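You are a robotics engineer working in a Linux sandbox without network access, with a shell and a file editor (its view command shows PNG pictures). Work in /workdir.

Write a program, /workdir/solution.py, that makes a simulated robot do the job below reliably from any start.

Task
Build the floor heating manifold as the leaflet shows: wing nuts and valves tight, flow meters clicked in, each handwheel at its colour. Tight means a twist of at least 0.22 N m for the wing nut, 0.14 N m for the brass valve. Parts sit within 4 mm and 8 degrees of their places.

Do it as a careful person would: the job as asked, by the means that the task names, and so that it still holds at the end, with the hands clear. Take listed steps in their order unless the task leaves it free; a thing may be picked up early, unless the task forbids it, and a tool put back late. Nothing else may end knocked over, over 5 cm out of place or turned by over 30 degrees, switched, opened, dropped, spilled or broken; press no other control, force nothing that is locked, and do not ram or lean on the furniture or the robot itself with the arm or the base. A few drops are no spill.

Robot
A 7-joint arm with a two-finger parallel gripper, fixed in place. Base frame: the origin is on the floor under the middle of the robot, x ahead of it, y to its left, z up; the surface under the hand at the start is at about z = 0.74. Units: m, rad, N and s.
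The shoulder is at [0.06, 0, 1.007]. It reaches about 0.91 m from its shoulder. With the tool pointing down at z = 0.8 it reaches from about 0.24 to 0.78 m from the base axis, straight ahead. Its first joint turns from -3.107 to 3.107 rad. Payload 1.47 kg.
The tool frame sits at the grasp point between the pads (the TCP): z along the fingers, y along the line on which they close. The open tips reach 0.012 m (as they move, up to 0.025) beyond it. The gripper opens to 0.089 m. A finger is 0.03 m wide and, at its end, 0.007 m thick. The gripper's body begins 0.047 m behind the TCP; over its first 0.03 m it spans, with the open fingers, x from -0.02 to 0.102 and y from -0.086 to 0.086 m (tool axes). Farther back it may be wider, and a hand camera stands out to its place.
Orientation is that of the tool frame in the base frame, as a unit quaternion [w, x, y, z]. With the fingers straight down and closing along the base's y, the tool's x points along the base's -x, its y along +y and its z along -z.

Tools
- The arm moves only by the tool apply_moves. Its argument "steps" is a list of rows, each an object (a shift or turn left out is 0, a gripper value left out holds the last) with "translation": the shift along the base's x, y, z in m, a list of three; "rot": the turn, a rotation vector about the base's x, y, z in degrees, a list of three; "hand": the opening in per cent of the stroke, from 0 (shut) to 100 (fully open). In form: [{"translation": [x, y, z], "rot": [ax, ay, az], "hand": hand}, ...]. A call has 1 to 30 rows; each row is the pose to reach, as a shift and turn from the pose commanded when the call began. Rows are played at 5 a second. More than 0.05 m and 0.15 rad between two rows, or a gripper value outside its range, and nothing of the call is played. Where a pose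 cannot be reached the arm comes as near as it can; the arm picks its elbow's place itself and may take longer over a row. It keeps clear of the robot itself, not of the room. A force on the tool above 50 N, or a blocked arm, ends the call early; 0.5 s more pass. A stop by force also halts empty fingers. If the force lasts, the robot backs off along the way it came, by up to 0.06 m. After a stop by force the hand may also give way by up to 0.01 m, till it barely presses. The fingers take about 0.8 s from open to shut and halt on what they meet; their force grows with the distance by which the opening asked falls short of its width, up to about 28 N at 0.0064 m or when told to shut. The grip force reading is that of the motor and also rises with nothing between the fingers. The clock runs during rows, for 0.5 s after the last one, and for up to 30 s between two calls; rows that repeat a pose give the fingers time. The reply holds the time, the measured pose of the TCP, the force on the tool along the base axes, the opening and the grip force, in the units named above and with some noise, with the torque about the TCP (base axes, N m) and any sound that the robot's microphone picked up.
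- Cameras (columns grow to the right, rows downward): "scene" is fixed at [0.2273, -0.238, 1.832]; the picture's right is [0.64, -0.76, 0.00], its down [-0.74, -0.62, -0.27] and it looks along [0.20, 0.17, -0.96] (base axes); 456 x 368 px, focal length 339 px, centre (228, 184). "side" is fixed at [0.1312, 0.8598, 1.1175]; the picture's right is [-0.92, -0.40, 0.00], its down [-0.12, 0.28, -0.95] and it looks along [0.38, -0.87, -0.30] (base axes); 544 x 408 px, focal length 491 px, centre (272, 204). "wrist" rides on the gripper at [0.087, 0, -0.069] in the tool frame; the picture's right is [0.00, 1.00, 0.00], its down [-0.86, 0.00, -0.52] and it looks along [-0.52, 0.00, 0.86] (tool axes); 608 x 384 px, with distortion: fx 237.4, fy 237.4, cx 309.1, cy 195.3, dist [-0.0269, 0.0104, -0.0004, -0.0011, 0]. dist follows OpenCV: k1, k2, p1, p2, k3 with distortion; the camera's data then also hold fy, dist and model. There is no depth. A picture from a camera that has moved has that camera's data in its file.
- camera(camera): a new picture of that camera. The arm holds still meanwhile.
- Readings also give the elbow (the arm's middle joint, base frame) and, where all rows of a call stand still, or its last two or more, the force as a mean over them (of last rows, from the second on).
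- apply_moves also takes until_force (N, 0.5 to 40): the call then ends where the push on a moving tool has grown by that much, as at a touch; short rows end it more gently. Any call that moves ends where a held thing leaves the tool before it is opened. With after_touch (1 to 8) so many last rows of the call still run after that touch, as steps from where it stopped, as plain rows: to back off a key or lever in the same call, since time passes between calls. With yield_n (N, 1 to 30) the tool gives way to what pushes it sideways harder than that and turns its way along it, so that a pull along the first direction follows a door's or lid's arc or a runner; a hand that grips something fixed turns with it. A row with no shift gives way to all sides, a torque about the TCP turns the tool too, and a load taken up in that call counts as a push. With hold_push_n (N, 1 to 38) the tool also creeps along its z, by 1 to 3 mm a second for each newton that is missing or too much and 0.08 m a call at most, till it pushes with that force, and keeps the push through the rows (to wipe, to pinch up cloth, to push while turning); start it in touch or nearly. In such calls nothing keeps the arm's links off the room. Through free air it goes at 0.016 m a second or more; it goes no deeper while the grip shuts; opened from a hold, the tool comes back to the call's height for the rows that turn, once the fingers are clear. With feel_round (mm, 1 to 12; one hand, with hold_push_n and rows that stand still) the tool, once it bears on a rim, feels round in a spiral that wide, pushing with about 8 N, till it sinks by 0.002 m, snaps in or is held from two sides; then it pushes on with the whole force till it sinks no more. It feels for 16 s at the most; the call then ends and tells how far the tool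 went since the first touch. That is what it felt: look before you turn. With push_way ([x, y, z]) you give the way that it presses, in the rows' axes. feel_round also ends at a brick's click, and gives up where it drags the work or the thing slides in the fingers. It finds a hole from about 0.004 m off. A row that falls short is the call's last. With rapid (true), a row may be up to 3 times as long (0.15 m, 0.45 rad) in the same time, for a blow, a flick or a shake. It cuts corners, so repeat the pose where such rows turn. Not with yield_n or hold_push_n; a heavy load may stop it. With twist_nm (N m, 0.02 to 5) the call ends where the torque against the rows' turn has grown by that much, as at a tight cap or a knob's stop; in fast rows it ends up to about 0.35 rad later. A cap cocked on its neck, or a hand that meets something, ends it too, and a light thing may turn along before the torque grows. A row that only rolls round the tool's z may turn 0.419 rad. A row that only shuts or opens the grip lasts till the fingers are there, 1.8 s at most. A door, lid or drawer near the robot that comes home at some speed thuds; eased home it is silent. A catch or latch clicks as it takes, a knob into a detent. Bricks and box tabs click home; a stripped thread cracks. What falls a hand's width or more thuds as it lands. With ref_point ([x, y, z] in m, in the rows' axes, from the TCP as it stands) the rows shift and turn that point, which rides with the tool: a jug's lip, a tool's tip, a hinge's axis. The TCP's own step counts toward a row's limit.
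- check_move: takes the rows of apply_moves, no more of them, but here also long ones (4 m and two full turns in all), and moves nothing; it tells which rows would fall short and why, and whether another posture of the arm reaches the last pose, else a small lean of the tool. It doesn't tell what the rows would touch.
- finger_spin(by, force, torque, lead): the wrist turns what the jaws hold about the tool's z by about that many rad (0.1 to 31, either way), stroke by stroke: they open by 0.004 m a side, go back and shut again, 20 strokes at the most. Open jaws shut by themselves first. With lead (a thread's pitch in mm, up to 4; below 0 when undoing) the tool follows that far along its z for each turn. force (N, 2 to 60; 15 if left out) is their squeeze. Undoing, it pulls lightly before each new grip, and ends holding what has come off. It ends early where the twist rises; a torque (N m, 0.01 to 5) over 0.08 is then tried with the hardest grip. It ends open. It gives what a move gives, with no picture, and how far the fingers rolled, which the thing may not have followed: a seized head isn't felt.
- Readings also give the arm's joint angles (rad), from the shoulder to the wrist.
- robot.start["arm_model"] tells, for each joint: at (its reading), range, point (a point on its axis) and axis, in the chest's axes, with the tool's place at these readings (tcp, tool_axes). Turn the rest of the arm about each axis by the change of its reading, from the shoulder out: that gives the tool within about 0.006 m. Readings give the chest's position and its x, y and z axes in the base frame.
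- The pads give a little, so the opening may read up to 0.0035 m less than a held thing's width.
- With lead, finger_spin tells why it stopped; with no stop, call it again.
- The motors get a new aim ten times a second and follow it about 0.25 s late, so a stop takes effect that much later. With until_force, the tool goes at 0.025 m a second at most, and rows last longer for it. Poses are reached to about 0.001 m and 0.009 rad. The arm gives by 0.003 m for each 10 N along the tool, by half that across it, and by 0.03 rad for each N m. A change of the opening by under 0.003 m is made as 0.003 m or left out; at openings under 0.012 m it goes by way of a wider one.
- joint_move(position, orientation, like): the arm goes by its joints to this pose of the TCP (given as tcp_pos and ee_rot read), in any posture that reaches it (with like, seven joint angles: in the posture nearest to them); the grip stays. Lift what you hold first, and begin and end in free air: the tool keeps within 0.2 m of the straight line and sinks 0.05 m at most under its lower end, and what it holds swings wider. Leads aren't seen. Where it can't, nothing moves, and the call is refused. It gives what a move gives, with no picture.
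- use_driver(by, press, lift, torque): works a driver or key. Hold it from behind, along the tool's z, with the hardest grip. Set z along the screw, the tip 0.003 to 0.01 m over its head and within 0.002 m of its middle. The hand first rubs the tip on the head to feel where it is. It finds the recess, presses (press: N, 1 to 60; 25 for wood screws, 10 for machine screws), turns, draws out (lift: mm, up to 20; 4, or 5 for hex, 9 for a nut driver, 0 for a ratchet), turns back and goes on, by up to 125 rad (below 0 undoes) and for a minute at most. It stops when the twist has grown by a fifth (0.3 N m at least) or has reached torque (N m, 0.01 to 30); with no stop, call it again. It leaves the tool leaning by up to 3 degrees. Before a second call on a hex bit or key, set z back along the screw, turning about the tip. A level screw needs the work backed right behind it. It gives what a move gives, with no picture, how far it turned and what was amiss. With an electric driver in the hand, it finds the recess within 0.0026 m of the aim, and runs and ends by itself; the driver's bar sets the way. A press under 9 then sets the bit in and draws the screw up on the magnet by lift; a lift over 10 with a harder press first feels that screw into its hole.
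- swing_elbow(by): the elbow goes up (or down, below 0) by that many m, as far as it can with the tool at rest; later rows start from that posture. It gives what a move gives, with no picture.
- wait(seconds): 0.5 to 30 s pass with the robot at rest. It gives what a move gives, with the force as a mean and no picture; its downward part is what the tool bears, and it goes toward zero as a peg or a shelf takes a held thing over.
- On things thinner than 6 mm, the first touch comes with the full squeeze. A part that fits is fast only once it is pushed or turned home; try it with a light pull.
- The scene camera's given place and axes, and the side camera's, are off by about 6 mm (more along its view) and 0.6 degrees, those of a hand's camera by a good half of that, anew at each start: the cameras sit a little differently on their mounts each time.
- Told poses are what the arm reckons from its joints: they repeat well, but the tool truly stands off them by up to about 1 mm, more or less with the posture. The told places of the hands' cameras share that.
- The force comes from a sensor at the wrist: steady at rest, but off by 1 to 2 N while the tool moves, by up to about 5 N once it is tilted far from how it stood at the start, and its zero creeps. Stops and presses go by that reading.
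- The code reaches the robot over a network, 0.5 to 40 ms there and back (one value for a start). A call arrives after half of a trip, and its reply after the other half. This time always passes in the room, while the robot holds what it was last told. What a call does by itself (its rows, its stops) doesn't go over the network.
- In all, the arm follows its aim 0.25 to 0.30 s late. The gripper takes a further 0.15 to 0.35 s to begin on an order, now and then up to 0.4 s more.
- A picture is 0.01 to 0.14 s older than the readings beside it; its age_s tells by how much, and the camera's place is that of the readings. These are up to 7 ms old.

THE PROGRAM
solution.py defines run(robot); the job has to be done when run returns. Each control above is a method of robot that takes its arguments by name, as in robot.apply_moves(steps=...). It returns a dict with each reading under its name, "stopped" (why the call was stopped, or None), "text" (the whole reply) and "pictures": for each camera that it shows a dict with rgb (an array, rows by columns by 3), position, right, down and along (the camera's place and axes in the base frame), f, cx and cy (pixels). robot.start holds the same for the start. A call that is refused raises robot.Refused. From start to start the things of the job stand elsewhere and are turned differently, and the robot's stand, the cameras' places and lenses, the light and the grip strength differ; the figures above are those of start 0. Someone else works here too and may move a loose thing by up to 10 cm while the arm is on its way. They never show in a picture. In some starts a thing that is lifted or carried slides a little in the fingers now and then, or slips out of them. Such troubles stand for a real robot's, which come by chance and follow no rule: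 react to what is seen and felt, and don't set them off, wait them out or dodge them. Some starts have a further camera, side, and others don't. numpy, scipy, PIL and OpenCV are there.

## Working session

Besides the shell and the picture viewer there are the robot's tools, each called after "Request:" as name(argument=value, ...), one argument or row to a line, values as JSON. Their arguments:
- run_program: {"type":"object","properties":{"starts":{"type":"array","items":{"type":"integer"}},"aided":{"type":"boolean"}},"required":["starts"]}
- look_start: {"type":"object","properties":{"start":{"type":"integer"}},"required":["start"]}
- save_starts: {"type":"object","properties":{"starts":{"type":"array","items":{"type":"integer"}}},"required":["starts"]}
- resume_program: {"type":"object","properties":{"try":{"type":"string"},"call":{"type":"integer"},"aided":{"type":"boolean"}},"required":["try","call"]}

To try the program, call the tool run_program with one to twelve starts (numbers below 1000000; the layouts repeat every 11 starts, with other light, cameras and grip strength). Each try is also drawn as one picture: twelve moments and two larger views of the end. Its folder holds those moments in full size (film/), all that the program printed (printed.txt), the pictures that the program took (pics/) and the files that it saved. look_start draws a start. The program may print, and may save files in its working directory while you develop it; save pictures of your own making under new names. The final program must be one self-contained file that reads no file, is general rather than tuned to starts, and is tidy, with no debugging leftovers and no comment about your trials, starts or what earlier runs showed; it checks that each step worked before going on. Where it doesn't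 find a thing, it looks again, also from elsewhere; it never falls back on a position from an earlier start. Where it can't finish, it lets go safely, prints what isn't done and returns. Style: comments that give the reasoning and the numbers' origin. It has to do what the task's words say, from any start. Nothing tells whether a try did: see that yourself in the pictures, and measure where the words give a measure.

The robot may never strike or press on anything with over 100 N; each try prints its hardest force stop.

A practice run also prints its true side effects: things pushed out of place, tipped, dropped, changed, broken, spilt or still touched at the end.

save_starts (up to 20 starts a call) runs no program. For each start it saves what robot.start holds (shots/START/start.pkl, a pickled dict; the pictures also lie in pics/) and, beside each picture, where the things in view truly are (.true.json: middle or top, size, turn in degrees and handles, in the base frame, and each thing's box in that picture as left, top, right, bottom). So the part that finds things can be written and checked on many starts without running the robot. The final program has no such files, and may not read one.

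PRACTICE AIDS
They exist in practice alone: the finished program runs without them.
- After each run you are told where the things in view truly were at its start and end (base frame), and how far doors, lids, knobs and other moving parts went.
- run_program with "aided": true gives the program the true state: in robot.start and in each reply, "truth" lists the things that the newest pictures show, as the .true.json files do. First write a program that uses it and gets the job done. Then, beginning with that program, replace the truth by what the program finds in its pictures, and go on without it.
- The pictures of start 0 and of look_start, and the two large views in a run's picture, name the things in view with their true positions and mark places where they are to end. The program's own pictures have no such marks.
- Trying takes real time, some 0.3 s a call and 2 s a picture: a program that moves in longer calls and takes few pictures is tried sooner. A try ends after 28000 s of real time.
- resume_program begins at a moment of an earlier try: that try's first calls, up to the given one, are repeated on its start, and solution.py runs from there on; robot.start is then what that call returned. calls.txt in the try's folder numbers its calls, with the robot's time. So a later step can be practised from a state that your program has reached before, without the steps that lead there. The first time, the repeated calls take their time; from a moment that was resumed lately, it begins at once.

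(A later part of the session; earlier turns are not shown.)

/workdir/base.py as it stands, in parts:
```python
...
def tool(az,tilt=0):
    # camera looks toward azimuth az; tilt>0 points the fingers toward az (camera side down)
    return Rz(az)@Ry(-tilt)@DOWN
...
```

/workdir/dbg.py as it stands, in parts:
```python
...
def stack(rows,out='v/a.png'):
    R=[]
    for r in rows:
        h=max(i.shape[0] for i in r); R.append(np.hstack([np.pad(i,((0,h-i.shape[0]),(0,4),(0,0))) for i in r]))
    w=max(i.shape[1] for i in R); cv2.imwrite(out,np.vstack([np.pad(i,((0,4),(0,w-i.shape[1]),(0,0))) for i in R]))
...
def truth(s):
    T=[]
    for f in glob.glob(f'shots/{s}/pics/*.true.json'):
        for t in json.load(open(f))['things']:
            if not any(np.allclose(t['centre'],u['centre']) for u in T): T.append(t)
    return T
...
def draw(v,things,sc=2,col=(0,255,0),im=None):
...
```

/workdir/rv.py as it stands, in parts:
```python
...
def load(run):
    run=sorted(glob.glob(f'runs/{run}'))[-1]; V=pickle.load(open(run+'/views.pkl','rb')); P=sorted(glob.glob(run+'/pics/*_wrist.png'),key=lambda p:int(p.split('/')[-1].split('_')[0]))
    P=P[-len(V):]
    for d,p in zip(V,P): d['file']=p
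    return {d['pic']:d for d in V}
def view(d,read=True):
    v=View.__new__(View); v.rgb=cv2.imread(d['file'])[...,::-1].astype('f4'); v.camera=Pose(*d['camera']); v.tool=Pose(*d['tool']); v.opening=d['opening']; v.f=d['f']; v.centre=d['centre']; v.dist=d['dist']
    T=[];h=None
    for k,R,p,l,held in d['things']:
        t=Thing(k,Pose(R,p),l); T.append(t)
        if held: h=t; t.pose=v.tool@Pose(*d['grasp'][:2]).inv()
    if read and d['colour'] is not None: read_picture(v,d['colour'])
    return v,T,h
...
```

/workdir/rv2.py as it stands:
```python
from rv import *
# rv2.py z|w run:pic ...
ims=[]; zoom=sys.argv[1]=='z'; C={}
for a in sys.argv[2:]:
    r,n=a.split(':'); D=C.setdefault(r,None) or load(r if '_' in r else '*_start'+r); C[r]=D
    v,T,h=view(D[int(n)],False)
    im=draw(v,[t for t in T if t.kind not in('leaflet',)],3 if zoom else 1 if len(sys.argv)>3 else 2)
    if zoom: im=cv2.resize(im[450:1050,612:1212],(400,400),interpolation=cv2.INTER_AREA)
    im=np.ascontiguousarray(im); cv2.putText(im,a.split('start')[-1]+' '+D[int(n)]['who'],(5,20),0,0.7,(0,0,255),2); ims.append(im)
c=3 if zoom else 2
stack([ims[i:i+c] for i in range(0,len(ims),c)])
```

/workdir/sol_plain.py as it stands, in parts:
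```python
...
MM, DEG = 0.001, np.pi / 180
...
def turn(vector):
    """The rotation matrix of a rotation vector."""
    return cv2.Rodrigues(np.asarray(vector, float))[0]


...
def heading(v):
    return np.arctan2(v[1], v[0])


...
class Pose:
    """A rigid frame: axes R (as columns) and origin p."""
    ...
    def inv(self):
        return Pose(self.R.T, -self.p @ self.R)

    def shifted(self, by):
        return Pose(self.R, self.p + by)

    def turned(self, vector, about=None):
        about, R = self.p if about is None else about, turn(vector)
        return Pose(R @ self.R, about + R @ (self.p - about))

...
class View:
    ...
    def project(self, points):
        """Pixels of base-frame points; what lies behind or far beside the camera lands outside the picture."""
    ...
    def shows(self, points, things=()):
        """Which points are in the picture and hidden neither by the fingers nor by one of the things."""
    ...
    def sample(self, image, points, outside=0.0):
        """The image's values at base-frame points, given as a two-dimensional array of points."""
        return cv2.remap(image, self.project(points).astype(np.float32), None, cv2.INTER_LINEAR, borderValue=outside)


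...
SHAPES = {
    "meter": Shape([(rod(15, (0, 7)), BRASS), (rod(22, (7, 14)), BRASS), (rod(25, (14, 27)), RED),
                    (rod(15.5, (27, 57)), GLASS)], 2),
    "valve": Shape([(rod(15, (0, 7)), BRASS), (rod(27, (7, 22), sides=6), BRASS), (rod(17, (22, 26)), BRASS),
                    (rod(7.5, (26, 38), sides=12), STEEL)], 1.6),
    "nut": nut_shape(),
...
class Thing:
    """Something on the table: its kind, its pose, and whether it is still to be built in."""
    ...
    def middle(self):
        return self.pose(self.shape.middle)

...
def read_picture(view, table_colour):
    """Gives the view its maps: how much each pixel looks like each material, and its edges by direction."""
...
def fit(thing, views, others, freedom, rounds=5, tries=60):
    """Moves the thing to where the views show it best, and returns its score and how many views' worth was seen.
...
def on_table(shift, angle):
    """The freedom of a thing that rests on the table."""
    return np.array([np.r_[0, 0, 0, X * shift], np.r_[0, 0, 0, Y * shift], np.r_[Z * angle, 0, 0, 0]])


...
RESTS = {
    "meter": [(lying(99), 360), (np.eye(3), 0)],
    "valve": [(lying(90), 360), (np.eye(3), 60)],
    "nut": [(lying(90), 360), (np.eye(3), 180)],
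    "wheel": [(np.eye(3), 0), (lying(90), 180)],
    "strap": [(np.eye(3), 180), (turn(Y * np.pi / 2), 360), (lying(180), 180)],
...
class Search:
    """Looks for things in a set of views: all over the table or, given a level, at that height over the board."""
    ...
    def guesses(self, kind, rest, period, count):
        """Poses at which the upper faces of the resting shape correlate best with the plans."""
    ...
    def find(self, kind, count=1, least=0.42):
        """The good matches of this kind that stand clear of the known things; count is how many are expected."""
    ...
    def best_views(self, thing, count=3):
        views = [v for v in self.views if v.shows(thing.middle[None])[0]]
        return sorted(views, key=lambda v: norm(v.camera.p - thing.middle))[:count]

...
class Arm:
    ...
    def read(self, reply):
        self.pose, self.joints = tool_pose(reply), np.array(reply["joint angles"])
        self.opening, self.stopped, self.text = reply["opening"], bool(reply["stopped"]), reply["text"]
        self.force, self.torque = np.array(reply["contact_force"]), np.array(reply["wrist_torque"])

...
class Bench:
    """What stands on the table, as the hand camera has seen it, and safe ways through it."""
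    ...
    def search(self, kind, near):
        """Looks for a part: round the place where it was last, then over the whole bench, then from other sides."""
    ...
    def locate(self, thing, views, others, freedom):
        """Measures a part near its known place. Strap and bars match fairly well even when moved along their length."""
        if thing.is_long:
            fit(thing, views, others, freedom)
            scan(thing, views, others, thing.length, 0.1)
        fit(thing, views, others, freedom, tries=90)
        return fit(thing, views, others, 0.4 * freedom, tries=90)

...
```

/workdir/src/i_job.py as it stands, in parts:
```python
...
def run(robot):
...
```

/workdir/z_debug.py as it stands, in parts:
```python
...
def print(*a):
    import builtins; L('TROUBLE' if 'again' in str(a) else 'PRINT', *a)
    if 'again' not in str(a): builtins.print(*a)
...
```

```bash
cd /workdir && python3 ls.py 028 | cut -c1-420; python3 ls.py 028_start144 24 45 all | cut -c1-130 | head -24
```

```text
028_start141 b2/1 b2/1 s2/1 <#93 strap: the hand was stopped on its way> s3/1 n2/1 n2/1 m1/1 m2/1 m2/5 m3/1 v1/2 <#649 valve: it is not in the fingers as it should be> v4/1 v2/1 v2/1 w1/2 w1/1 w1/1 w1/1
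028_start142 b2/1 b2/1 s2/1 s2/1 n2/1 n2/2 <#365 meter: the hand was stopped on its way> m3/1 m2/1 m3/1 m3/1 v1/1 v1/1 v1/1 v2/1 w1/1 w1/3 w1/1 w1/1
028_start143 b2/1 b2/1 s2/1 s2/1 n2/1 n3/1 m1/1 m2/1 m2/1 m3/1 v1/1 v1/1 v3/1 v3/1 w1/1 w1/1 w1/2 w1/1
028_start144 <#33 red bar: there is no clear way> <34> <35> <36> <37> <#37 install a red bar could not be built in>
028_start145 b2/1 b2/1 s2/1 s2/5 n2/1 n2/1 m2/1 m2/1 m3/1 m3/1 v1/1 v2/1 v3/1 v2/4 <#953 yellow wheel: it does not sit on its valve> w2/2 w1/1 w1/3 w1/3
028_start146 b2/1 b2/1 s2/1 s2/4 n2/1 n2/1 m1/1 m3/1 m3/1 m3/1 <#618 valve: the hand was stopped on its way> v2/1 <#702 valve: it is not in the fingers as it should be> v3/1 v2/1 v2/2 w1/3 w1/2 w1/1 w1/1
028_start147 b2/1 b2/1 s2/1 s2/5 n2/1 n2/1 m1/1 m1/1 m2/1 m2/1 v3/1 v3/2 v3/1 v2/1 w1/1 w2/1 w1/1 w1/1
028_start148 b2/1 b2/1 s2/1 s2/1 n2/1 n2/2 m1/1 m2/1 m3/1 m2/1 v1/1 v2/2 v2/1 v3/1 w1/3 w1/1 w1/3 w1/1
028_start149 b2/1 b2/1 s2/5 <#114 strap: the hand was stopped on its way> s4/5 n2/1 n2/1 m1/1 m2/1 m2/1 m3/1 v1/1 v3/1 <#764 valve: the hand was stopped on its way> v5/1 v3/3 w1/1 w1/1 w1/1 w1/1
028_start150 b2/1 b2/1 <#73 strap: it is not in the fingers as it should be> s3/1 s2/1 n2/1 n2/1 m2/2 m2/1 <#486 meter: it is not where it was> m4/1 m3/1 v1/2 v1/1 v3/1 v3/1 w1/1 w1/1 w1/1 w1/1
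028_start151 b2/1 b2/1 s2/1 s2/1 <#227 nut: it has come off the thread> <#240 nut: it is not where it was> <#295 nut: it is not in the fingers as it should be> n7/13 <#412 nut: it is not in the fingers as it should be> <#431 nut: none is in reach> <#444 nut: it is not where it was> <#474 nut: it is not in the fingers as it should be> <#489 nut: none is in reach> <#502 nut: it is not where it was> <#520 nut: none is i
#24 pic 12 gaze
update missing {}; red bar [-429.7 22.4 22.5] tilt 180 0.67; blue bar [-208.5 14.7 22.5] tilt 0 0.80; strap [-79.2 -178.4 7.0] til
take_stock board [309.5 435.6 740.6] -45.14 mount [3.2 -0.8 -6.5] colours (yellow, green, orange, purple) (55.3s)
best red bar [-429.7 22.4 22.5] tilt 180 cost 33.8 w 34.0 open 48.0 lay (3.9s)
#25 t62 fingers<pick<advance [147.3 79.5 255.3] q7 -0.01 F [-0.3 0.0 0.0] Tz 0.02 o 47.6
#26 t64 swing<travel<pick [-427.6 4.0 109.5] q7 1.22 F [-0.1 0.3 0.1] Tz 0.01 o 47.6
#27 t65 reach<travel<pick [-426.3 4.2 104.2] q7 1.23 F [-0.1 -0.1 0.2] Tz 0.03 o 47.6
#28 pic 13 confirm
confirm red bar [-431.0 24.2 22.5] tilt 180 True score 0.89 seen 0.73 (0.3s)
best red bar [-431.0 24.2 22.5] tilt 180 cost 34.0 w 34.0 open 48.0 lay (3.8s)
#29 t70 reach<pick<advance [-426.9 14.3 79.4] q7 1.21 F [0.0 -0.2 0.0] Tz 0.01 o 47.6
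#30 t72 reach<pick<advance {force: 6} [-425.6 24.7 51.8] q7 1.20 F [0.0 0.0 0.2] Tz 0.02 o 47.6
#31 t74 fingers<pick<advance [-425.8 24.2 52.1] q7 1.21 F [-0.2 0.5 2.2] Tz 0.05 o 33.9
#32 pic 14 grasp_is_off
grasp_is_off False 0.13 (0.3s)
#33 t76 pick<advance [-425.2 24.0 75.9] q7 1.20 F [0.4 0.0 -5.4] Tz 0.02 o 33.9
load_has_slid False 0.08 0.13 0.07 (0.0s)
resting_place [625.0 115.0 25.9] tilt 132 (0.9s)
TROUBLE red bar: there is no clear way
#34 t80 let_go {force: 10} [-425.8 24.6 101.1] q7 1.18 F [-0.1 -0.1 -5.3] Tz 0.02 o 33.9
load_has_slid False 0.08 0.13 0.07 (0.0s)
resting_place [625.0 115.0 25.9] tilt 132 (1.0s)
TROUBLE red bar: there is no clear way
#35 t83 let_go {force: 10} [-425.7 23.9 126.4] q7 1.16 F [0.0 -0.1 -5.3] Tz 0.03 o 33.9
```

```bash
cd /workdir && cat > x22.py <<'E'
from rv import *
import os
def test(run):
    D=load(run); n0=min(n for n,d in D.items() if d['who']=='confirm'); T=view(D[n0],False)[1]; board=T[0].pose
    pics=[n for n in D if n<n0][-5:]; Vs=[]
    for n in pics:
        d=dict(D[n]); v=view(d,False)[0]
        # the survey pictures were logged before the mount was known
        told=Pose(*D[n0]['tool']).inv()@Pose(*D[n0]['camera']); v.camera=v.tool@told
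        read_picture(v,D[n0]['colour']); Vs.append(v)
    S=Search(Vs,board,[t for t in T if t.kind in('board','leaflet','rack')]); o=[]
    for t in [t for t in T if 'bar' in t.kind]:
        s=[]
        for flip in 0,180:
          for rest,_ in RESTS['bar'] if flip==0 else RESTS['bar'][:1]:
            R=turn(Z*(heading(t.length)+flip*DEG))@rest; x=Thing(t.kind,Pose(R,t.middle-R@t.shape.middle)); x.pose=x.pose.shifted(Z*(board.p[2]-x.pose(x.shape.corners)[:,2].min()))
            fit(x,S.best_views(x),S.things,on_table(4*MM,0.04)); s.append(fit(x,S.best_views(x),S.things,on_table(1.5*MM,0.015))[0])
        o.append('%s%s %s'%(t.kind[0],'' if t.upright else '!',' '.join('%.2f'%x for x in s)))
    print(run[4:],' | '.join(o),flush=True)
if __name__=='__main__':
    from multiprocessing import Pool
    with Pool(2) as p: p.map(test,[os.path.basename(r) for r in sorted(glob.glob('runs/028*'))],1)
E
OMP_NUM_THREADS=1 timeout 550 python3 x22.py; python3 rv2.py w 028_start144:8 028_start144:13; ls -t v | head -2
```

```text
start141 r 0.67 0.49 0.46 0.47 0.61 0.51 0.48 0.54 | b 0.79 0.49 0.39 0.43 0.55 0.64 0.49 0.39
start142 r 0.66 0.44 0.40 0.40 0.51 0.52 0.41 0.55 | b 0.77 0.56 0.41 0.50 0.58 0.57 0.62 0.61
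start144 r! 0.62 0.50 0.50 0.46 0.67 0.57 0.49 0.60 | b 0.80 0.59 0.45 0.48 0.59 0.63 0.55 0.65
start143 r 0.68 0.43 0.41 0.32 0.56 0.52 0.42 0.64 | b 0.78 0.54 0.42 0.46 0.61 0.66 0.49 0.69
start145 r 0.65 0.44 0.43 0.34 0.54 0.46 0.45 0.45 | b 0.76 0.47 0.43 0.45 0.64 0.60 0.51 0.55
start146 r 0.76 0.48 0.42 0.41 0.59 0.58 0.49 0.64 | b 0.81 0.51 0.40 0.46 0.56 0.65 0.53 0.71
start148 r 0.90 0.58 0.67 0.57 0.81 0.66 0.58 0.70 | b 0.73 0.49 0.39 0.45 0.55 0.62 0.47 0.65
start147 r 0.72 0.52 0.48 0.47 0.61 0.53 0.56 0.64 | b 0.78 0.55 0.43 0.47 0.59 0.65 0.53 0.70
start149 r 0.74 0.49 0.46 0.42 0.64 0.56 0.48 0.48 | b 0.80 0.49 0.43 0.46 0.60 0.60 0.52 0.37
start150 r 0.73 0.50 0.49 0.47 0.63 0.54 0.53 0.37 | b 0.79 0.49 0.44 0.43 0.53 0.61 0.48 0.69
start151 r 0.69 0.46 0.46 0.39 0.59 0.59 0.56 0.47 | b 0.77 0.56 0.46 0.45 0.54 0.56 0.46 0.49
a.png
stock10.pkl
```

View /workdir/v/a.png

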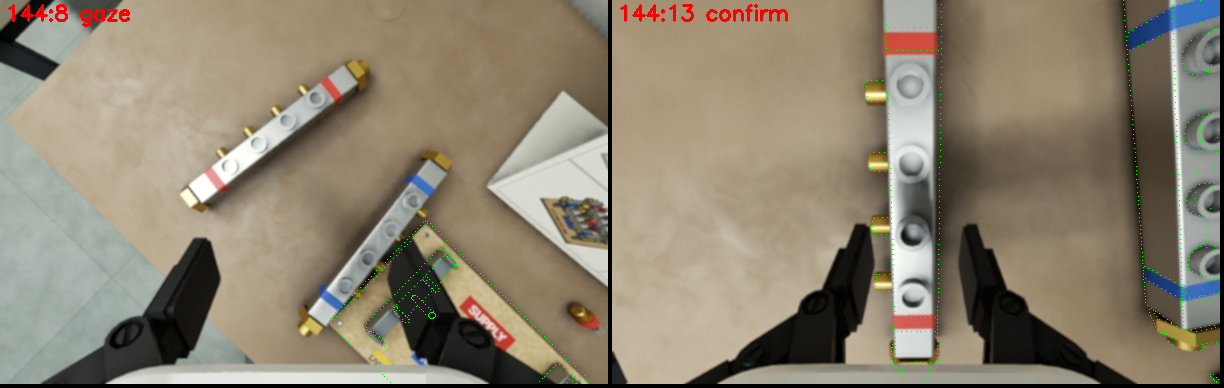

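```bash
cd /workdir && cat > x23.py <<'E'
from rv import *
import os
def test(run):
    D=load(run); o=[]; TR=dict(pickle.load(open('runs/'+run+'/truth.pkl','rb')))
    for n,d in D.items():
        if d['who']!='confirm': continue
        v,T,h=view(d)
        t=min(T[1:],key=lambda t:norm(t.middle-v.tool.p))
        if 'bar' not in t.kind or abs(t.pose.R[2,2])<0.9: continue
        others=[x for x in T if x is not t and x.kind!='rack']; s=[]; seat=t.middle[2]>T[0].pose.p[2]+0.04
        flip=t.pose.turned(t.pose.R[:,1]*np.pi)
        if not seat: flip=flip.shifted(Z*(t.pose(t.shape.corners)[:,2].min()-flip(t.shape.corners)[:,2].min()))
        for pose in (t.pose, flip)[::1 if t.upright else -1]:
            x=Thing(t.kind,pose); s.append(Bench.locate(None,x,[v],others,on_table(3*MM,0.02))[0])
        tr=[x['tilt'] for x in (TR[n]['things'] if isinstance(TR[n],dict) else TR[n]) if t.kind.split()[0] in x['name'] and 'bar' in x['name']] if n in TR else ''
        o.append('%d%s%s%s:%+.2f'%(n,'s' if seat else '','' if t.upright else 'B',tr if tr and tr[0]>20 else '',s[0]-s[1]))
        if len(o)>8: break
    print(run[:3]+run[9:],' '.join(o),flush=True)
if __name__=='__main__':
    from multiprocessing import Pool
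    with Pool(2) as p: p.map(test,[os.path.basename(r) for r in sorted(glob.glob('runs/028*'))+sorted(glob.glob('runs/026*'))+['runs/025_start135']],1)
E
OMP_NUM_THREADS=1 timeout 550 python3 x23.py;  python3 ls.py 028_start151 205 230 | cut -c1-135
```

```text
028142 13:+0.22 15s:-0.10 16:+0.24 18s:-0.15
028141 13:+0.06 15s:-0.21 16:+0.18 18s:-0.01
028144 13B:+0.04
028143 13:+0.14 15s:-0.09 16:+0.18 18s:-0.14
028145 13:+0.09 15s:-0.09 16:+0.16 18s:-0.09
028146 13:+0.25 15s:-0.06 16:+0.26 18s:-0.06
028147 13:+0.14 15s:-0.09 16:+0.18 18s:-0.12
028148 13:+0.10 15s:-0.16 16:+0.11 18s:-0.11
028149 13:+0.13 15s:-0.08 16:+0.27 18s:-0.07
028150 13:+0.19 15s:-0.13 16:+0.16 18s:-0.20
028151 13:+0.27 15s:-0.09 16:+0.24 18s:-0.09
026132 13:+0.12
026131 13:+0.18 15s:-0.05 16:+0.17 29:+0.08 34:+0.17 36s:-0.10
026134 13:+0.05 15s:-0.13 16:+0.16 26:+0.15 28s:-0.10
026135 13:+0.14 15s:-0.11 16:+0.16 26sB[25]:+0.07 28s:-0.05
026137 13:-0.01 16:+0.17 25[178]:-0.05
026136 14:+0.23 16s:-0.16 17:+0.27 22B[171]:-0.13 37:-0.14 39s:-0.15
025135 13:+0.17 15s:-0.11 16:+0.16 144[29]:+0.08 148:+0.19 186[166]:-0.15 188s[180]:-0.17
#205 t358 reach<advance [-127.2 -0.3 117.7] q7 -2.01 F [0.6 0.3 -0.1] Tz 0.00 o 15.1
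#206 t359 reach<advance [-127.5 -0.2 118.6] q7 -2.01 F [0.3 0.5 -0.1] Tz 0.00 o 15.1
#207 t362 start_thread<engage {force: 2} [-127.8 -0.5 110.0] q7 -2.00 F [0.5 0.5 0.8] Tz 0.00 o 15.1 STOP
#208 t365 start_thread<engage {hold_push_n: 4} [-127.0 -0.2 109.3] q7 2.39 F [1.6 0.3 3.0] Tz 0.00 o 15.1
#209 t367 start_thread<engage [-127.3 -0.6 112.5] q7 2.38 F [0.6 0.3 -0.1] Tz 0.01 o 15.1
#210 t368 start_thread<engage [-127.3 -0.9 116.7] q7 2.38 F [0.6 0.2 0.1] Tz 0.00 o 15.1
#211 t371 start_thread<engage [-127.7 -0.9 115.9] q7 -1.90 F [0.5 0.3 0.1] Tz 0.01 o 15.1
#212 t372 fasten<advance [-127.4 -0.8 118.4] q7 -1.90 F [0.5 0.5 -0.1] Tz 0.01 o 15.1
#213 t373 reach<advance [-125.8 -2.5 118.1] q7 -2.01 F [0.6 0.6 -0.3] Tz 0.00 o 15.1
#214 t376 start_thread<engage {force: 2} [-125.8 -3.1 109.6] q7 -2.00 F [0.6 0.4 0.5] Tz 0.00 o 15.1 STOP
#215 t379 start_thread<engage {hold_push_n: 4} [-125.7 -1.8 109.4] q7 2.40 F [0.7 1.3 3.4] Tz 0.01 o 15.1
#216 t381 start_thread<engage [-126.0 -2.2 112.5] q7 2.39 F [0.4 0.3 0.1] Tz 0.01 o 15.1
#217 t382 start_thread<engage [-126.1 -2.2 116.4] q7 2.39 F [0.5 0.4 0.1] Tz 0.00 o 15.1
#218 t385 start_thread<engage [-125.9 -2.0 116.7] q7 -1.90 F [0.3 0.2 -0.2] Tz 0.00 o 15.1
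#219 t386 fasten<advance [-126.0 -2.1 117.5] q7 -1.90 F [0.3 0.5 -0.3] Tz 0.00 o 15.1
#220 t387 reach<advance [-122.8 -2.2 118.1] q7 -2.02 F [0.6 0.3 -0.2] Tz 0.00 o 15.1
#221 t389 start_thread<engage {force: 2} [-123.2 -2.4 110.0] q7 -2.01 F [0.5 0.5 0.7] Tz 0.01 o 15.1 STOP
#222 t393 start_thread<engage {hold_push_n: 4} [-129.5 -5.4 106.7] q7 2.40 F [-8.2 2.5 2.0] Tz 0.04 o 15.1
#223 t394 start_thread<engage [-129.5 -5.3 107.2] q7 2.39 F [-7.1 5.1 -3.8] Tz 0.05 o 15.1
#224 t395 start_thread<engage [-129.8 -5.3 107.6] q7 2.40 F [-8.0 3.3 0.7] Tz 0.04 o 15.1
#225 t397 fingers<tighten<finish [-130.0 -5.3 107.6] q7 2.40 F [0.5 0.2 -0.1] Tz 0.01 o 52.0
#226 t400 tighten<finish [-123.1 -2.5 107.3] q7 -0.60 F [0.6 0.5 0.0] Tz 0.01 o 52.0
#227 t402 fingers<tighten<finish [-123.2 -2.4 107.5] q7 -0.59 F [0.6 0.5 0.1] Tz 0.01 o 0.0
TROUBLE nut: it has come off the thread
#228 t403 raise_elbow<let_go {by: 0.1} [-123.1 -2.5 107.5] q7 -0.59 F [0.7 0.4 -0.1] Tz 0.01 o 0.0 out of reach, approached as far as t
#229 t404 let_go [-123.4 -2.0 137.6] q7 -0.62 F [0.6 0.6 -0.2] Tz 0.01 o 0.0
#230 t406 fingers<search [-123.4 -2.2 137.4] q7 -0.62 F [0.4 0.5 -0.1] Tz 0.01 o 88.7
```

```bash
cd /workdir && python3 ls.py 028_start151 '^best|^confirm|^resting|TROUBLE|^grasp_is|^load_has|DONE' | sed 's/151: //; s/ (.*s)//; s/ cost / c/; s/ open / o/' | awk 'NR>20' | cut -c1-95; python3 - <<'E'
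import re
L=open('/workdir/runs/028_start151/log.txt').read().split('\n'); n=0; o=[]
for l in L:
    m=re.match(r'\s+#(\d+)',l); n=int(m.group(1)) if m else n
    if n>225 and re.match(r'best|confirm|TROUBLE|install',l): o.append('%d '%n+re.sub(r' \(.*s\)| score| seen.*|; looking again| cost \S+| open \S+|\.\d(?=[ \]])|nut:? ','',l))
print(' | '.join(o)[:2600])
E
```

```text
88 best strap [-64.1 -163.3 7.0] tilt 0 c0.2 w 22.0 o36.0 build
94 grasp_is_off False 0.62
106 confirm strap [125.7 -0.4 66.0] tilt 0 True score 1.01 seen 1.00
106 install DONE strap [125.7 -0.4 66.0] tilt 0 t=179
106 best nut [229.3 -146.1 8.0] tilt 90 c12.9 w 42.0 o56.0 stand
110 confirm nut [228.3 -146.7 8.0] tilt 90 True score 0.99 seen 1.00
110 best nut [228.3 -146.7 8.0] tilt 90 c12.9 w 42.0 o56.0 stand
114 grasp_is_off False 0.57
116 load_has_slid False 0.70 0.73 0.75
116 resting_place [575.0 -135.0 2.5] tilt 18
120 load_has_slid False 0.56 0.57 0.58
123 best nut [574.8 -134.5 10.5] tilt 0 c0.1 w 16.0 o30.0 build
128 confirm nut [572.4 -136.0 10.5] tilt 0 True score 0.69 seen 1.00
128 best nut [572.4 -136.0 10.5] tilt 0 c0.1 w 16.0 o30.0 build
132 grasp_is_off False 0.17
227 TROUBLE nut: it has come off the thread
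236 best nut [64.2 -242.0 8.0] tilt 90 c14.1 w 42.0 o56.0 stand
240 confirm nut [67.5 -244.9 8.0] tilt 90 False score 0.07 seen 1.00
240 TROUBLE nut: it is not where it was
248 best None
264 best nut [320.7 -185.9 8.0] tilt 90 c19.3 w 42.0 o56.0 stand
268 confirm nut [321.1 -185.2 8.0] tilt 90 True score 0.99 seen 1.00
268 best nut [321.1 -185.2 8.0] tilt 90 c23.2 w 42.0 o56.0 lay
275 grasp_is_off False 0.66
277 load_has_slid False 0.74 0.77 0.79
... 83 more
227 TROUBLE it has come off the thread | 236 best [64 -242 8] tilt 90 w 42 stand | 240 confirm [67 -244 8] tilt 90 False 0.07 | 240 TROUBLE it is not where it was | 248 best None | 264 best [320 -185 8] tilt 90 w 42 stand | 268 confirm [321 -185 8] tilt 90 True 0.99 | 268 best [321 -185 8] tilt 90 w 42 lay | 284 best [569 -126 8] tilt 90 w 42 stand | 289 confirm [571 -123 8] tilt 90 True 0.99 | 289 best [571 -123 8] tilt 90 w 42 stand | 295 TROUBLE it is not in the fingers as it should be | 303 best [578 -118 8] tilt 90 w 21 lay | 307 confirm [578 -119 8] tilt 90 True 1.03 | 307 best [578 -119 8] tilt 90 w 42 stand | 325 best [524 -184 10] tilt 0 w 16 build | 330 confirm [525 -187 10] tilt 0 True 0.67 | 330 best [525 -187 10] tilt 0 w 16 build | 403 install DONE [-125 0 84] tilt 0 t=716 | 403 best [10 -278 8] tilt 90 w 21 lay | 407 confirm [9 -277 8] tilt 90 True 0.39 | 407 best [9 -277 8] tilt 90 w 21 lay | 412 TROUBLE it is not in the fingers as it should be | 431 best None | 431 best None | 431 TROUBLE none is in reach | 440 best [259 -238 10] tilt 0 w 16 build | 444 confirm [261 -245 10] tilt 0 False 0.29 | 444 TROUBLE it is not where it was | 462 best [-220 -317 10] tilt 0 w 42 stand | 466 confirm [-227 -324 10] tilt 0 True 0.39 | 466 best [-227 -324 10] tilt 0 w 42 stand | 474 TROUBLE it is not in the fingers as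 it should be | 489 best None | 489 best None | 489 TROUBLE none is in reach | 498 best [-223 -38 8] tilt 90 w 42 stand | 502 confirm [-224 -36 8] tilt 89 False 0.03 | 502 TROUBLE it is not where it was | 520 best None | 520 best None | 520 TROUBLE none is in reach | 529 best [2 -256 10] tilt 0 w 16 build | 533 confirm [6 -250 10] tilt 0 True 0.49 | 533 best [6 -250 10] tilt 0 w 16 build | 538 TROUBLE it is not in the fingers as it should be | 557 best None | 557 best None | 557 TROUBLE none is in reach | 566 best [12 -266 10] tilt 0 w 16 build | 570 confirm [17 -261 10] tilt 0 False 0.32 | 570 TROUBLE it is not where it was | 588 best None | 588 best None | 588 TROUBLE none is in reach | 597 best [259 -238 10] tilt 0 w 16 build | 601 confirm [262 -253 10] tilt 0 False 0.38 | 601 TROUBLE it is not where it was | 619 best [-182 -248 10] tilt 0 w 16 build | 623 confirm [-180 -251 10] tilt 0 False 0.09 | 623 TROUBLE it is not where it was | 641 best None | 641 best None | 641 TROUBLE none is in reach | 650 best [3 -256 10] tilt 0 w 16 build | 654 confirm [7 -263 10] tilt 0 False 0.37 | 654 TROUBLE it is not where it was | 672 best None | 672 best None | 672 TROUBLE none is in reach | 681 best [2 -257 10] tilt 0 w 16 build | 685 confirm [3 -262 
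```

```bash
cd /workdir && grep -nE "^ +#(120|128|132|233|235|330|33[3-6]) pic|^ +#23[0-9] pic" runs/028_start151/log.txt | cut -c1-60; python3 ls.py 028_start151 116 147 | cut -c1-125 | grep -v load_has
```

```text
152:  #120 pic 28 look<_look<load_has_slid
162:  #128 pic 29 look<_look<confirm
168:  #132 pic 30 look<_look<grasp_is_off
270:  #232 pic 31 look<_look<gaze
272:  #234 pic 32 look<_look<gaze
274:  #236 pic 33 look<_look<gaze
395:  #330 pic 53 look<_look<confirm
resting_place [575.0 -135.0 2.5] tilt 18 (0.0s)
#121 t203 put_down<advance {force: 3} [579.3 -141.0 29.2] q7 -2.38 F [0.2 0.1 0.7] Tz 0.05 o 41.6 STOP
#122 t204 fingers<release<put_down [579.3 -141.0 29.2] q7 -2.38 F [0.3 0.3 0.6] Tz 0.04 o 56.3
#123 t206 reach<release<put_down [603.7 -175.8 47.5] q7 -2.33 F [0.3 0.4 0.5] Tz 0.03 o 56.3
best nut [574.8 -134.5 10.5] tilt 0 cost 0.1 w 16.0 open 30.0 build (0.0s)
#124 t208 fingers<pick<advance [603.7 -175.7 47.5] q7 -2.33 F [0.3 0.5 0.4] Tz 0.04 o 30.4
#128 pic 29 confirm
confirm nut [572.4 -136.0 10.5] tilt 0 True score 0.69 seen 1.00 (0.1s)
best nut [572.4 -136.0 10.5] tilt 0 cost 0.1 w 16.0 open 30.0 build (0.0s)
#129 t216 reach<pick<advance [572.0 -136.1 57.1] q7 0.02 F [0.0 0.2 0.5] Tz 0.00 o 30.4
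#130 t218 reach<pick<advance {force: 6} [572.4 -135.7 27.1] q7 0.02 F [-0.1 0.1 0.3] Tz 0.00 o 30.4
#131 t219 fingers<pick<advance [572.4 -135.7 27.1] q7 0.02 F [-0.1 0.0 0.5] Tz 0.01 o 15.7
#132 pic 30 grasp_is_off
grasp_is_off False 0.17 (0.1s)
#133 t221 pick<advance [573.1 -136.0 52.5] q7 0.02 F [-0.2 0.4 0.1] Tz 0.00 o 15.7
#137 t228 reach<advance [-125.6 -0.2 118.1] q7 -2.19 F [0.0 0.1 0.1] Tz 0.00 o 15.7
#138 t230 start_thread<engage {force: 2} [-125.1 0.2 110.6] q7 -2.19 F [0.3 0.4 1.0] Tz 0.00 o 15.1 STOP
#139 t234 start_thread<engage {hold_push_n: 4} [-124.8 0.4 110.4] q7 2.43 F [0.3 0.0 4.6] Tz 0.01 o 15.1
#140 t236 start_thread<engage [-125.3 0.4 112.8] q7 2.43 F [0.2 0.2 0.0] Tz 0.01 o 15.1
#141 t236 start_thread<engage [-125.1 0.2 117.1] q7 2.43 F [0.1 0.0 0.1] Tz 0.01 o 15.1
#142 t240 start_thread<engage [-125.7 -0.2 117.1] q7 -1.91 F [0.1 0.5 0.0] Tz 0.00 o 15.1
#143 t241 fasten<advance [-125.0 0.6 118.1] q7 -1.91 F [-0.2 0.5 0.1] Tz 0.00 o 15.1
#144 t242 reach<advance [-125.1 0.5 118.0] q7 -2.16 F [0.1 0.5 0.3] Tz 0.00 o 15.1
#145 t243 reach<advance [-124.5 1.2 117.9] q7 -2.15 F [-0.2 0.3 0.0] Tz 0.00 o 15.1
#146 t246 start_thread<engage {force: 2} [-123.9 1.1 110.4] q7 -2.15 F [0.1 0.5 0.6] Tz 0.00 o 15.1 STOP
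#147 t249 start_thread<engage {hold_push_n: 4} [-123.3 1.0 110.3] q7 2.44 F [1.0 -0.7 4.1] Tz 0.01 o 15.1
```

```bash
cd /workdir && python3 - <<'E'
from rv import *
D=load('028_start151'); ims=[]
for n,box_ in (29,None),(30,None),(53,None),(54,None):
    v,T,h=view(D[n],False); t=h or min([t for t in T if t.kind=='nut'],key=lambda t:norm(t.middle-v.tool.p))
    im=draw(v,[t],4); c=(v.project(t.middle[None])[0]*4).astype(int)
    ims.append(np.ascontiguousarray(cv2.resize(im[c[1]-160:c[1]+160,c[0]-200:c[0]+200],(300,240),interpolation=cv2.INTER_AREA)))
row=[]
for n in 31,32:
    v,T,h=view(D[n],False); row.append(np.ascontiguousarray(cv2.resize(draw(v,[],1),(600,379))))
stack([ims,row])
E
```

```text
(no output)
```

View /workdir/v/a.png

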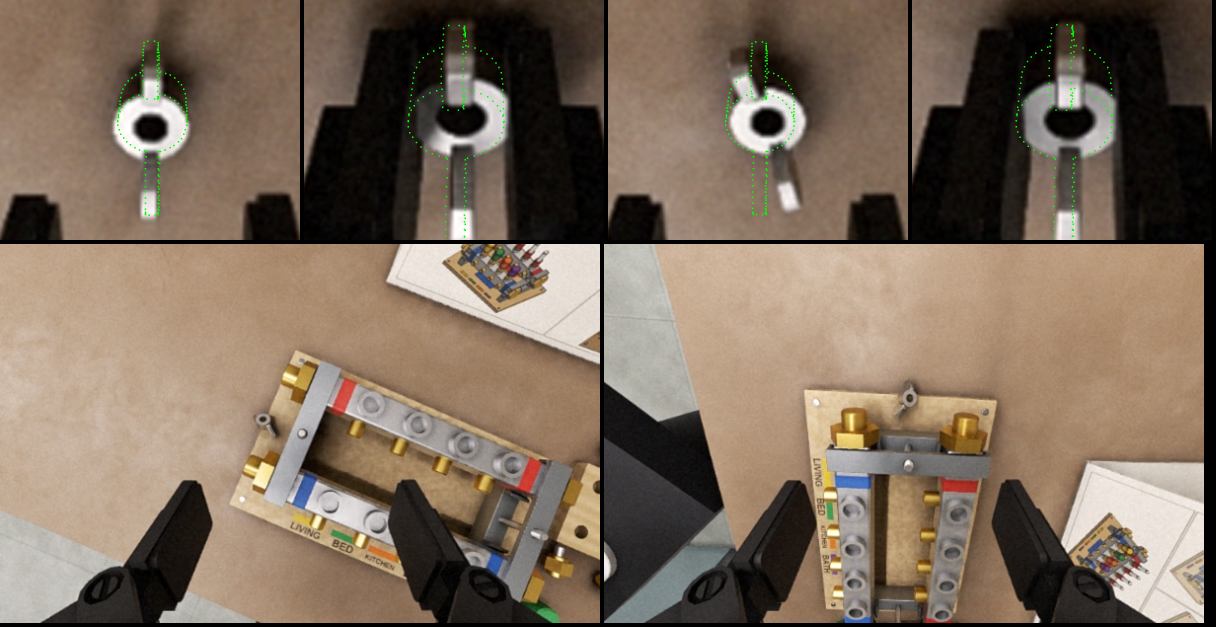

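```bash
cd /workdir && cat > x24.py <<'E'
import re,glob,sys,numpy as np
for run in sorted(glob.glob('runs/02[058]_*')+glob.glob('runs/022_*')):
    L=open(run+'/log.txt').read().split('\n'); kind=None; o=[]
    for i,l in enumerate(L):
        if l.startswith('confirm'): kind=l.split()[1]; cs=re.search(r'score (\S+)',l).group(1); new=True
        if l.startswith('grasp_is_off'): g=l.split()[2]
        if kind=='nut' and 'start_thread' in l and "until_force': 2" in l:
            P=[np.array(re.search(r' \[(.*?)\]',x).group(1).split(),float) for x in L[i:i+3]]; F=re.search(r'F \[(.*?)\]',L[i+2]).group(1).split()
            ok=float(F[2])<-2.5
            o.append(('\n' if 0 else '')+(' |c%s g%s '%(cs,g) if new else '')+'%.1f>%.1f%s'%(P[0][2],P[1][2],'+' if ok else '')+('(%.1f,%.1f)'%(abs(P[1][0])-125,P[1][1]) if not new and ok else '')); new=False
    s=' '.join(o)
    if s.count('>')>2 or '028' in run: print(run[5:8]+run[14:],s[:260])
E
python3 x24.py
```

```text
Traceback (most recent call last):
  File "/workdir/x24.py", line 10, in <module>
    o.append(('\n' if 0 else '')+(' |c%s g%s '%(cs,g) if new else '')+'%.1f>%.1f%s'%(P[0][2],P[1][2],'+' if ok else '')+('(%.1f,%.1f)'%(abs(P[1][0])-125,P[1][1]) if not new and ok else '')); new=False
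                                                   ^
NameError: name 'g' is not defined
```

```bash
cd /workdir && sed -i "s/kind=None; o=\[\]/kind=None; o=[]; g='?'/" x24.py && python3 x24.py
```

```text
020114  |c0.67 g? 110.8>110.8 109.4>108.1+(1.9,1.0)  |c0.66 g? 108.1>107.1+
020117  |c0.71 g? 110.2>110.3 110.0>110.3 110.4>110.0 110.1>110.0 110.2>110.1 110.4>110.2 109.9>110.1 109.7>110.1 110.3>110.2 110.1>108.1 108.7>107.6 109.0>107.5+(2.4,1.0)  |c0.70 g? 110.7>108.2+
020118  |c0.69 g? 108.9>108.0+  |c0.74 g? 110.1>109.7 110.2>107.7+(0.3,0.4)
020121  |c0.74 g? 108.9>107.9+  |c0.70 g? 109.5>109.0 109.8>109.8 109.7>107.2+(-1.2,-0.2)
022113  |c0.73 g0.32 109.6>108.8 109.5>106.3+(2.0,0.2)  |c0.74 g0.31 110.2>107.5+
022119  |c0.74 g0.21 109.1>107.7+  |c0.71 g0.24 109.6>109.4 108.1>107.1+(1.1,-1.7)
022130  |c0.72 g0.26 109.9>107.1+  |c0.70 g0.34 109.7>106.8 108.5>106.3+(1.0,0.7)
025132  |c0.65 g0.21 108.5>107.6+  |c0.70 g0.23 109.2>109.1 110.1>106.4+(0.0,-0.5)
025133  |c0.74 g0.20 108.6>107.6+  |c0.73 g0.22 109.0>108.8 108.2>107.1+(-2.6,1.6)
025135  |c0.72 g0.29 110.3>109.2 110.9>110.8 110.9>110.5 110.7>110.6 110.9>110.6 110.7>110.7 110.5>110.6 109.8>109.8 110.0>108.7+(3.9,3.3)  |c0.70 g0.27 110.0>108.9 109.6>108.8+(0.8,0.4)
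025139  |c0.70 g0.30 109.7>108.4+  |c0.67 g0.27 110.4>108.5 110.2>110.4 111.6>111.2 111.3>111.4 111.4>111.3 111.4>111.3 111.1>111.1 111.2>111.2 111.1>111.1 110.8>110.8 111.0>110.9 111.2>109.9+(1.9,-3.6)
028141  |c0.75 g0.22 107.9>107.6+  |c0.73 g0.23 110.5>108.3+
028142  |c0.69 g0.25 110.1>107.8+  |c0.68 g0.19 109.8>109.2 108.3>107.6+(-0.5,1.9)
028143  |c0.71 g0.23 109.7>107.0+  |c0.70 g0.22 109.5>108.8+
028144 
028145  |c0.72 g0.18 108.5>107.4+  |c0.69 g0.23 110.1>108.4+
028146  |c0.71 g0.27 109.7>108.7+  |c0.67 g0.30 109.3>108.4+
028147  |c0.68 g0.21 109.8>107.2+  |c0.68 g0.20 108.1>106.9+
028148  |c0.65 g0.36 108.2>106.9+  |c0.72 g0.33 110.0>109.2 107.3>106.6+(-2.7,2.0)
028149  |c0.69 g0.28 109.4>108.7+  |c0.69 g0.22 108.0>107.3+
028150  |c0.69 g0.31 109.7>107.2+  |c0.70 g0.27 109.8>107.4+
028151  |c0.69 g0.17 110.6>110.4 110.4>110.3 110.4>110.3 110.0>109.9 110.2>109.9 110.2>109.7 110.1>109.7 109.9>109.4 109.9>109.3 110.0>109.3 109.6>109.4 110.0>106.7+(4.5,-5.4)  |c0.67 g0.20 109.9>109.0+
```

```bash
cd /workdir && python3 - <<'E'
import re,glob,numpy as np
o={'nut':[], 'valve':[]}
for run in sorted(glob.glob('runs/02[0258]_*')):
    L=open(run+'/log.txt').read().split('\n'); kind=None
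    for i,l in enumerate(L):
        if l.startswith('confirm'): kind=l.split()[1]
        if kind in o and 'start_thread' in l and "until_force': 2" in l:
            F=[np.array(re.search(r'F \[(.*?)\]',x).group(1).split(),float) for x in L[i+1:i+3]]
            if F[1][2]<-2.5: o[kind].append((np.hypot(*F[1][:2]),-F[1][2],run[5:8]+run[14:]))
for k,v in o.items(): print(k,len(v),'lat pct',np.percentile([x[0] for x in v],[50,90,97]).round(1),'pull pct',np.percentile([x[1] for x in v],[1,5,50]).round(1),[(round(a,1),b,c) for a,b,c in sorted(v)[-6:]])
import collections
c=collections.defaultdict(list)
for run in sorted(glob.glob('runs/02[0258]_*')):
    L=open(run+'/log.txt').read().split('\n'); kind=None; t=0
    for l in L:
        if l.startswith('confirm') or 'DONE' in l:
            if t: c[kind].append(t)
            t=0; kind=re.search('nut|valve|meter|wheel|strap|bar',l).group(0)
        if re.search(r'(press<lower|press<click|press<engage|start_thread<fasten|start_thread<engage).*until_force.: 2\}',l): t+=1
for k,v in c.items(): print(k,np.bincount(v)[1:])
E
cat > x25.py <<'E'
from rv import *
D=load('028_start151'); Vs=[view(D[n])[0] for n in (31,32,33)]
T=[Thing(k,Pose(R,p),l) for k,R,p,l,h in D[32]['things']]; board=T[0].pose
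true=np.array([0.216,0.517,0.756]); print('true',(board.inv()(true)*1000).round())
S=Search(Vs,board,T)
for rest,period in RESTS['nut']:
    print([ (board.inv()(Thing('nut',p).middle)[:2]*1000).round().astype(int).tolist() for p in S.guesses('nut',rest,period,12)])
print([(round(t.score,2),(board.inv()(t.middle)*1000).round()) for t in S.find('nut',1,0.4)])
r=np.random.default_rng(0); o=[]
for i in range(24):
    R=Rotation.random(random_state=i).as_matrix(); t=Thing('nut',Pose(R,true-R@SHAPES['nut'].middle))
    for s in 3,2,1: sc=fit(t,S.best_views(t),T,s*np.diag([0.15]*3+[MM]*3),6,90)[0]
    o.append((round(sc,2),(board.inv()(t.middle)*1000).round().tolist(),(board.R.T@t.pose.R[:,2]).round(2).tolist()))
print(sorted(o)[-3:])
E
OMP_NUM_THREADS=1 python3 x25.py
```

```text
nut 84 lat pct [ 4.   7.1 10. ] pull pct [3.2 3.3 5.4] [(np.float64(8.7), np.float64(4.5), '025139'), (np.float64(8.7), np.float64(3.8), '028151'), (np.float64(10.0), np.float64(5.6), '025131'), (np.float64(10.1), np.float64(6.7), '028150'), (np.float64(10.9), np.float64(4.4), '028150'), (np.float64(13.7), np.float64(6.4), '020117')]
valve 151 lat pct [3.2 5.9 7. ] pull pct [3.4 3.8 6.4] [(np.float64(6.9), np.float64(6.5), '020116'), (np.float64(7.0), np.float64(6.8), '028150'), (np.float64(7.0), np.float64(6.4), '020117'), (np.float64(7.1), np.float64(7.5), '028143'), (np.float64(7.3), np.float64(6.8), '025139'), (np.float64(7.5), np.float64(5.6), '020118')]
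bar [85]
strap [64  1  0  2 13  3  0  0  0  0  1  0 15]
nut [69 10  1  0  0  0  0  0  1  0  0  3]
meter [158   2   2   0   1]
valve [133  13   4   1   1   0   0   0   0   0   0   0  19]
wheel [128   7  14   2   0   0   0   1   1]
true [-173.   -4.   16.]
[[65, -240], [115, -360], [63, -242], [-168, -310], [115, -355], [-375, -318], [-277, -267], [-370, -322], [100, -240], [98, -265], [98, -240], [98, -270]]
[[53, -235], [110, -237], [93, -275], [-372, -327], [-178, -2], [110, -235], [-90, -342], [-318, -240], [125, -360], [115, -350], [98, -335], [-415, -240]]
[(np.float64(0.58), array([  64., -242.,    8.])), (np.float64(0.54), array([ 111., -238.,   10.])), (np.float64(0.42), array([  96., -281.,   10.])), (np.float64(0.4), array([-169., -308.,    8.]))]
[(np.float64(0.54), [-172.0, -1.0, 15.0], [0.28, 0.02, -0.96]), (np.float64(0.55), [-174.0, -1.0, 15.0], [0.12, -0.01, -0.99]), (np.float64(0.56), [-173.0, -3.0, 15.0], [0.11, -0.25, -0.96])]
```

```bash
cd /workdir && cat > x26.py <<'E'
from rv import *
import os
def ports(view,bar):
    top=bar.pose.p+np.array([[bar.length*x+bar.pose.R[:,1]*y+Z*21 for x in range(-95,96)] for y in range(-8,9,2)])*MM
    light=np.log(view.sample(view.rgb,top).mean(2)+10)
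    ripple=np.abs(light-cv2.blur(light,(13,1)))[:,6:-6]
    return ripple[view.shows(top[:,6:-6].reshape(-1,3)).reshape(ripple.shape)].mean()
def test(run):
    if not os.path.exists('runs/'+run+'/views.pkl'): return []
    D=load(run); o=[]; TR=dict(pickle.load(open('runs/'+run+'/truth.pkl','rb')))
    for n,d in D.items():
        if d['who']!='confirm': continue
        T=[Thing(k,Pose(R,p),l) for k,R,p,l,h in d['things']]
        t=min(T[1:],key=lambda t:norm(t.middle-d['tool'][1]))
        if 'bar' not in t.kind or abs(t.pose.R[2,2])<0.9: continue
        v=view(d,False)[0]
        tr=[x['tilt'] for x in (TR[n]['things'] if isinstance(TR[n],dict) else TR[n]) if t.kind.split()[0] in x['name'] and 'bar' in x['name']] if n in TR else [0]
        o.append((round(float(ports(v,t)),3),tr[0] if tr else -1,run[:3]+run[9:]+':%d'%n))
    return o
if __name__=='__main__':
    from multiprocessing import Pool
    with Pool(2) as p: R=sum(p.map(test,[os.path.basename(r) for r in sorted(glob.glob('runs/02[025678]_*'))],1),[])
    up=sorted(r for r in R if r[1]<90); print(len(up),up[:8],np.percentile([r[0] for r in up],[5,50,95])); print([r for r in R if r[1]>=90])
E
OMP_NUM_THREADS=1 timeout 550 python3 x26.py
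```

```text
213 [(0.008, 0, '025138:13'), (0.009, 0, '026137:13'), (0.066, 29, '025135:144'), (0.082, 0, '022113:31'), (0.083, 0, '022113:25'), (0.091, 0, '026131:36'), (0.092, 0, '020117:14'), (0.094, 0, '022125:15')] [0.0956 0.183  0.2348]
[(0.01, 166, '025135:186'), (0.012, 180, '025135:188'), (0.013, 171, '026136:22'), (0.008, 178, '026137:25')]
```

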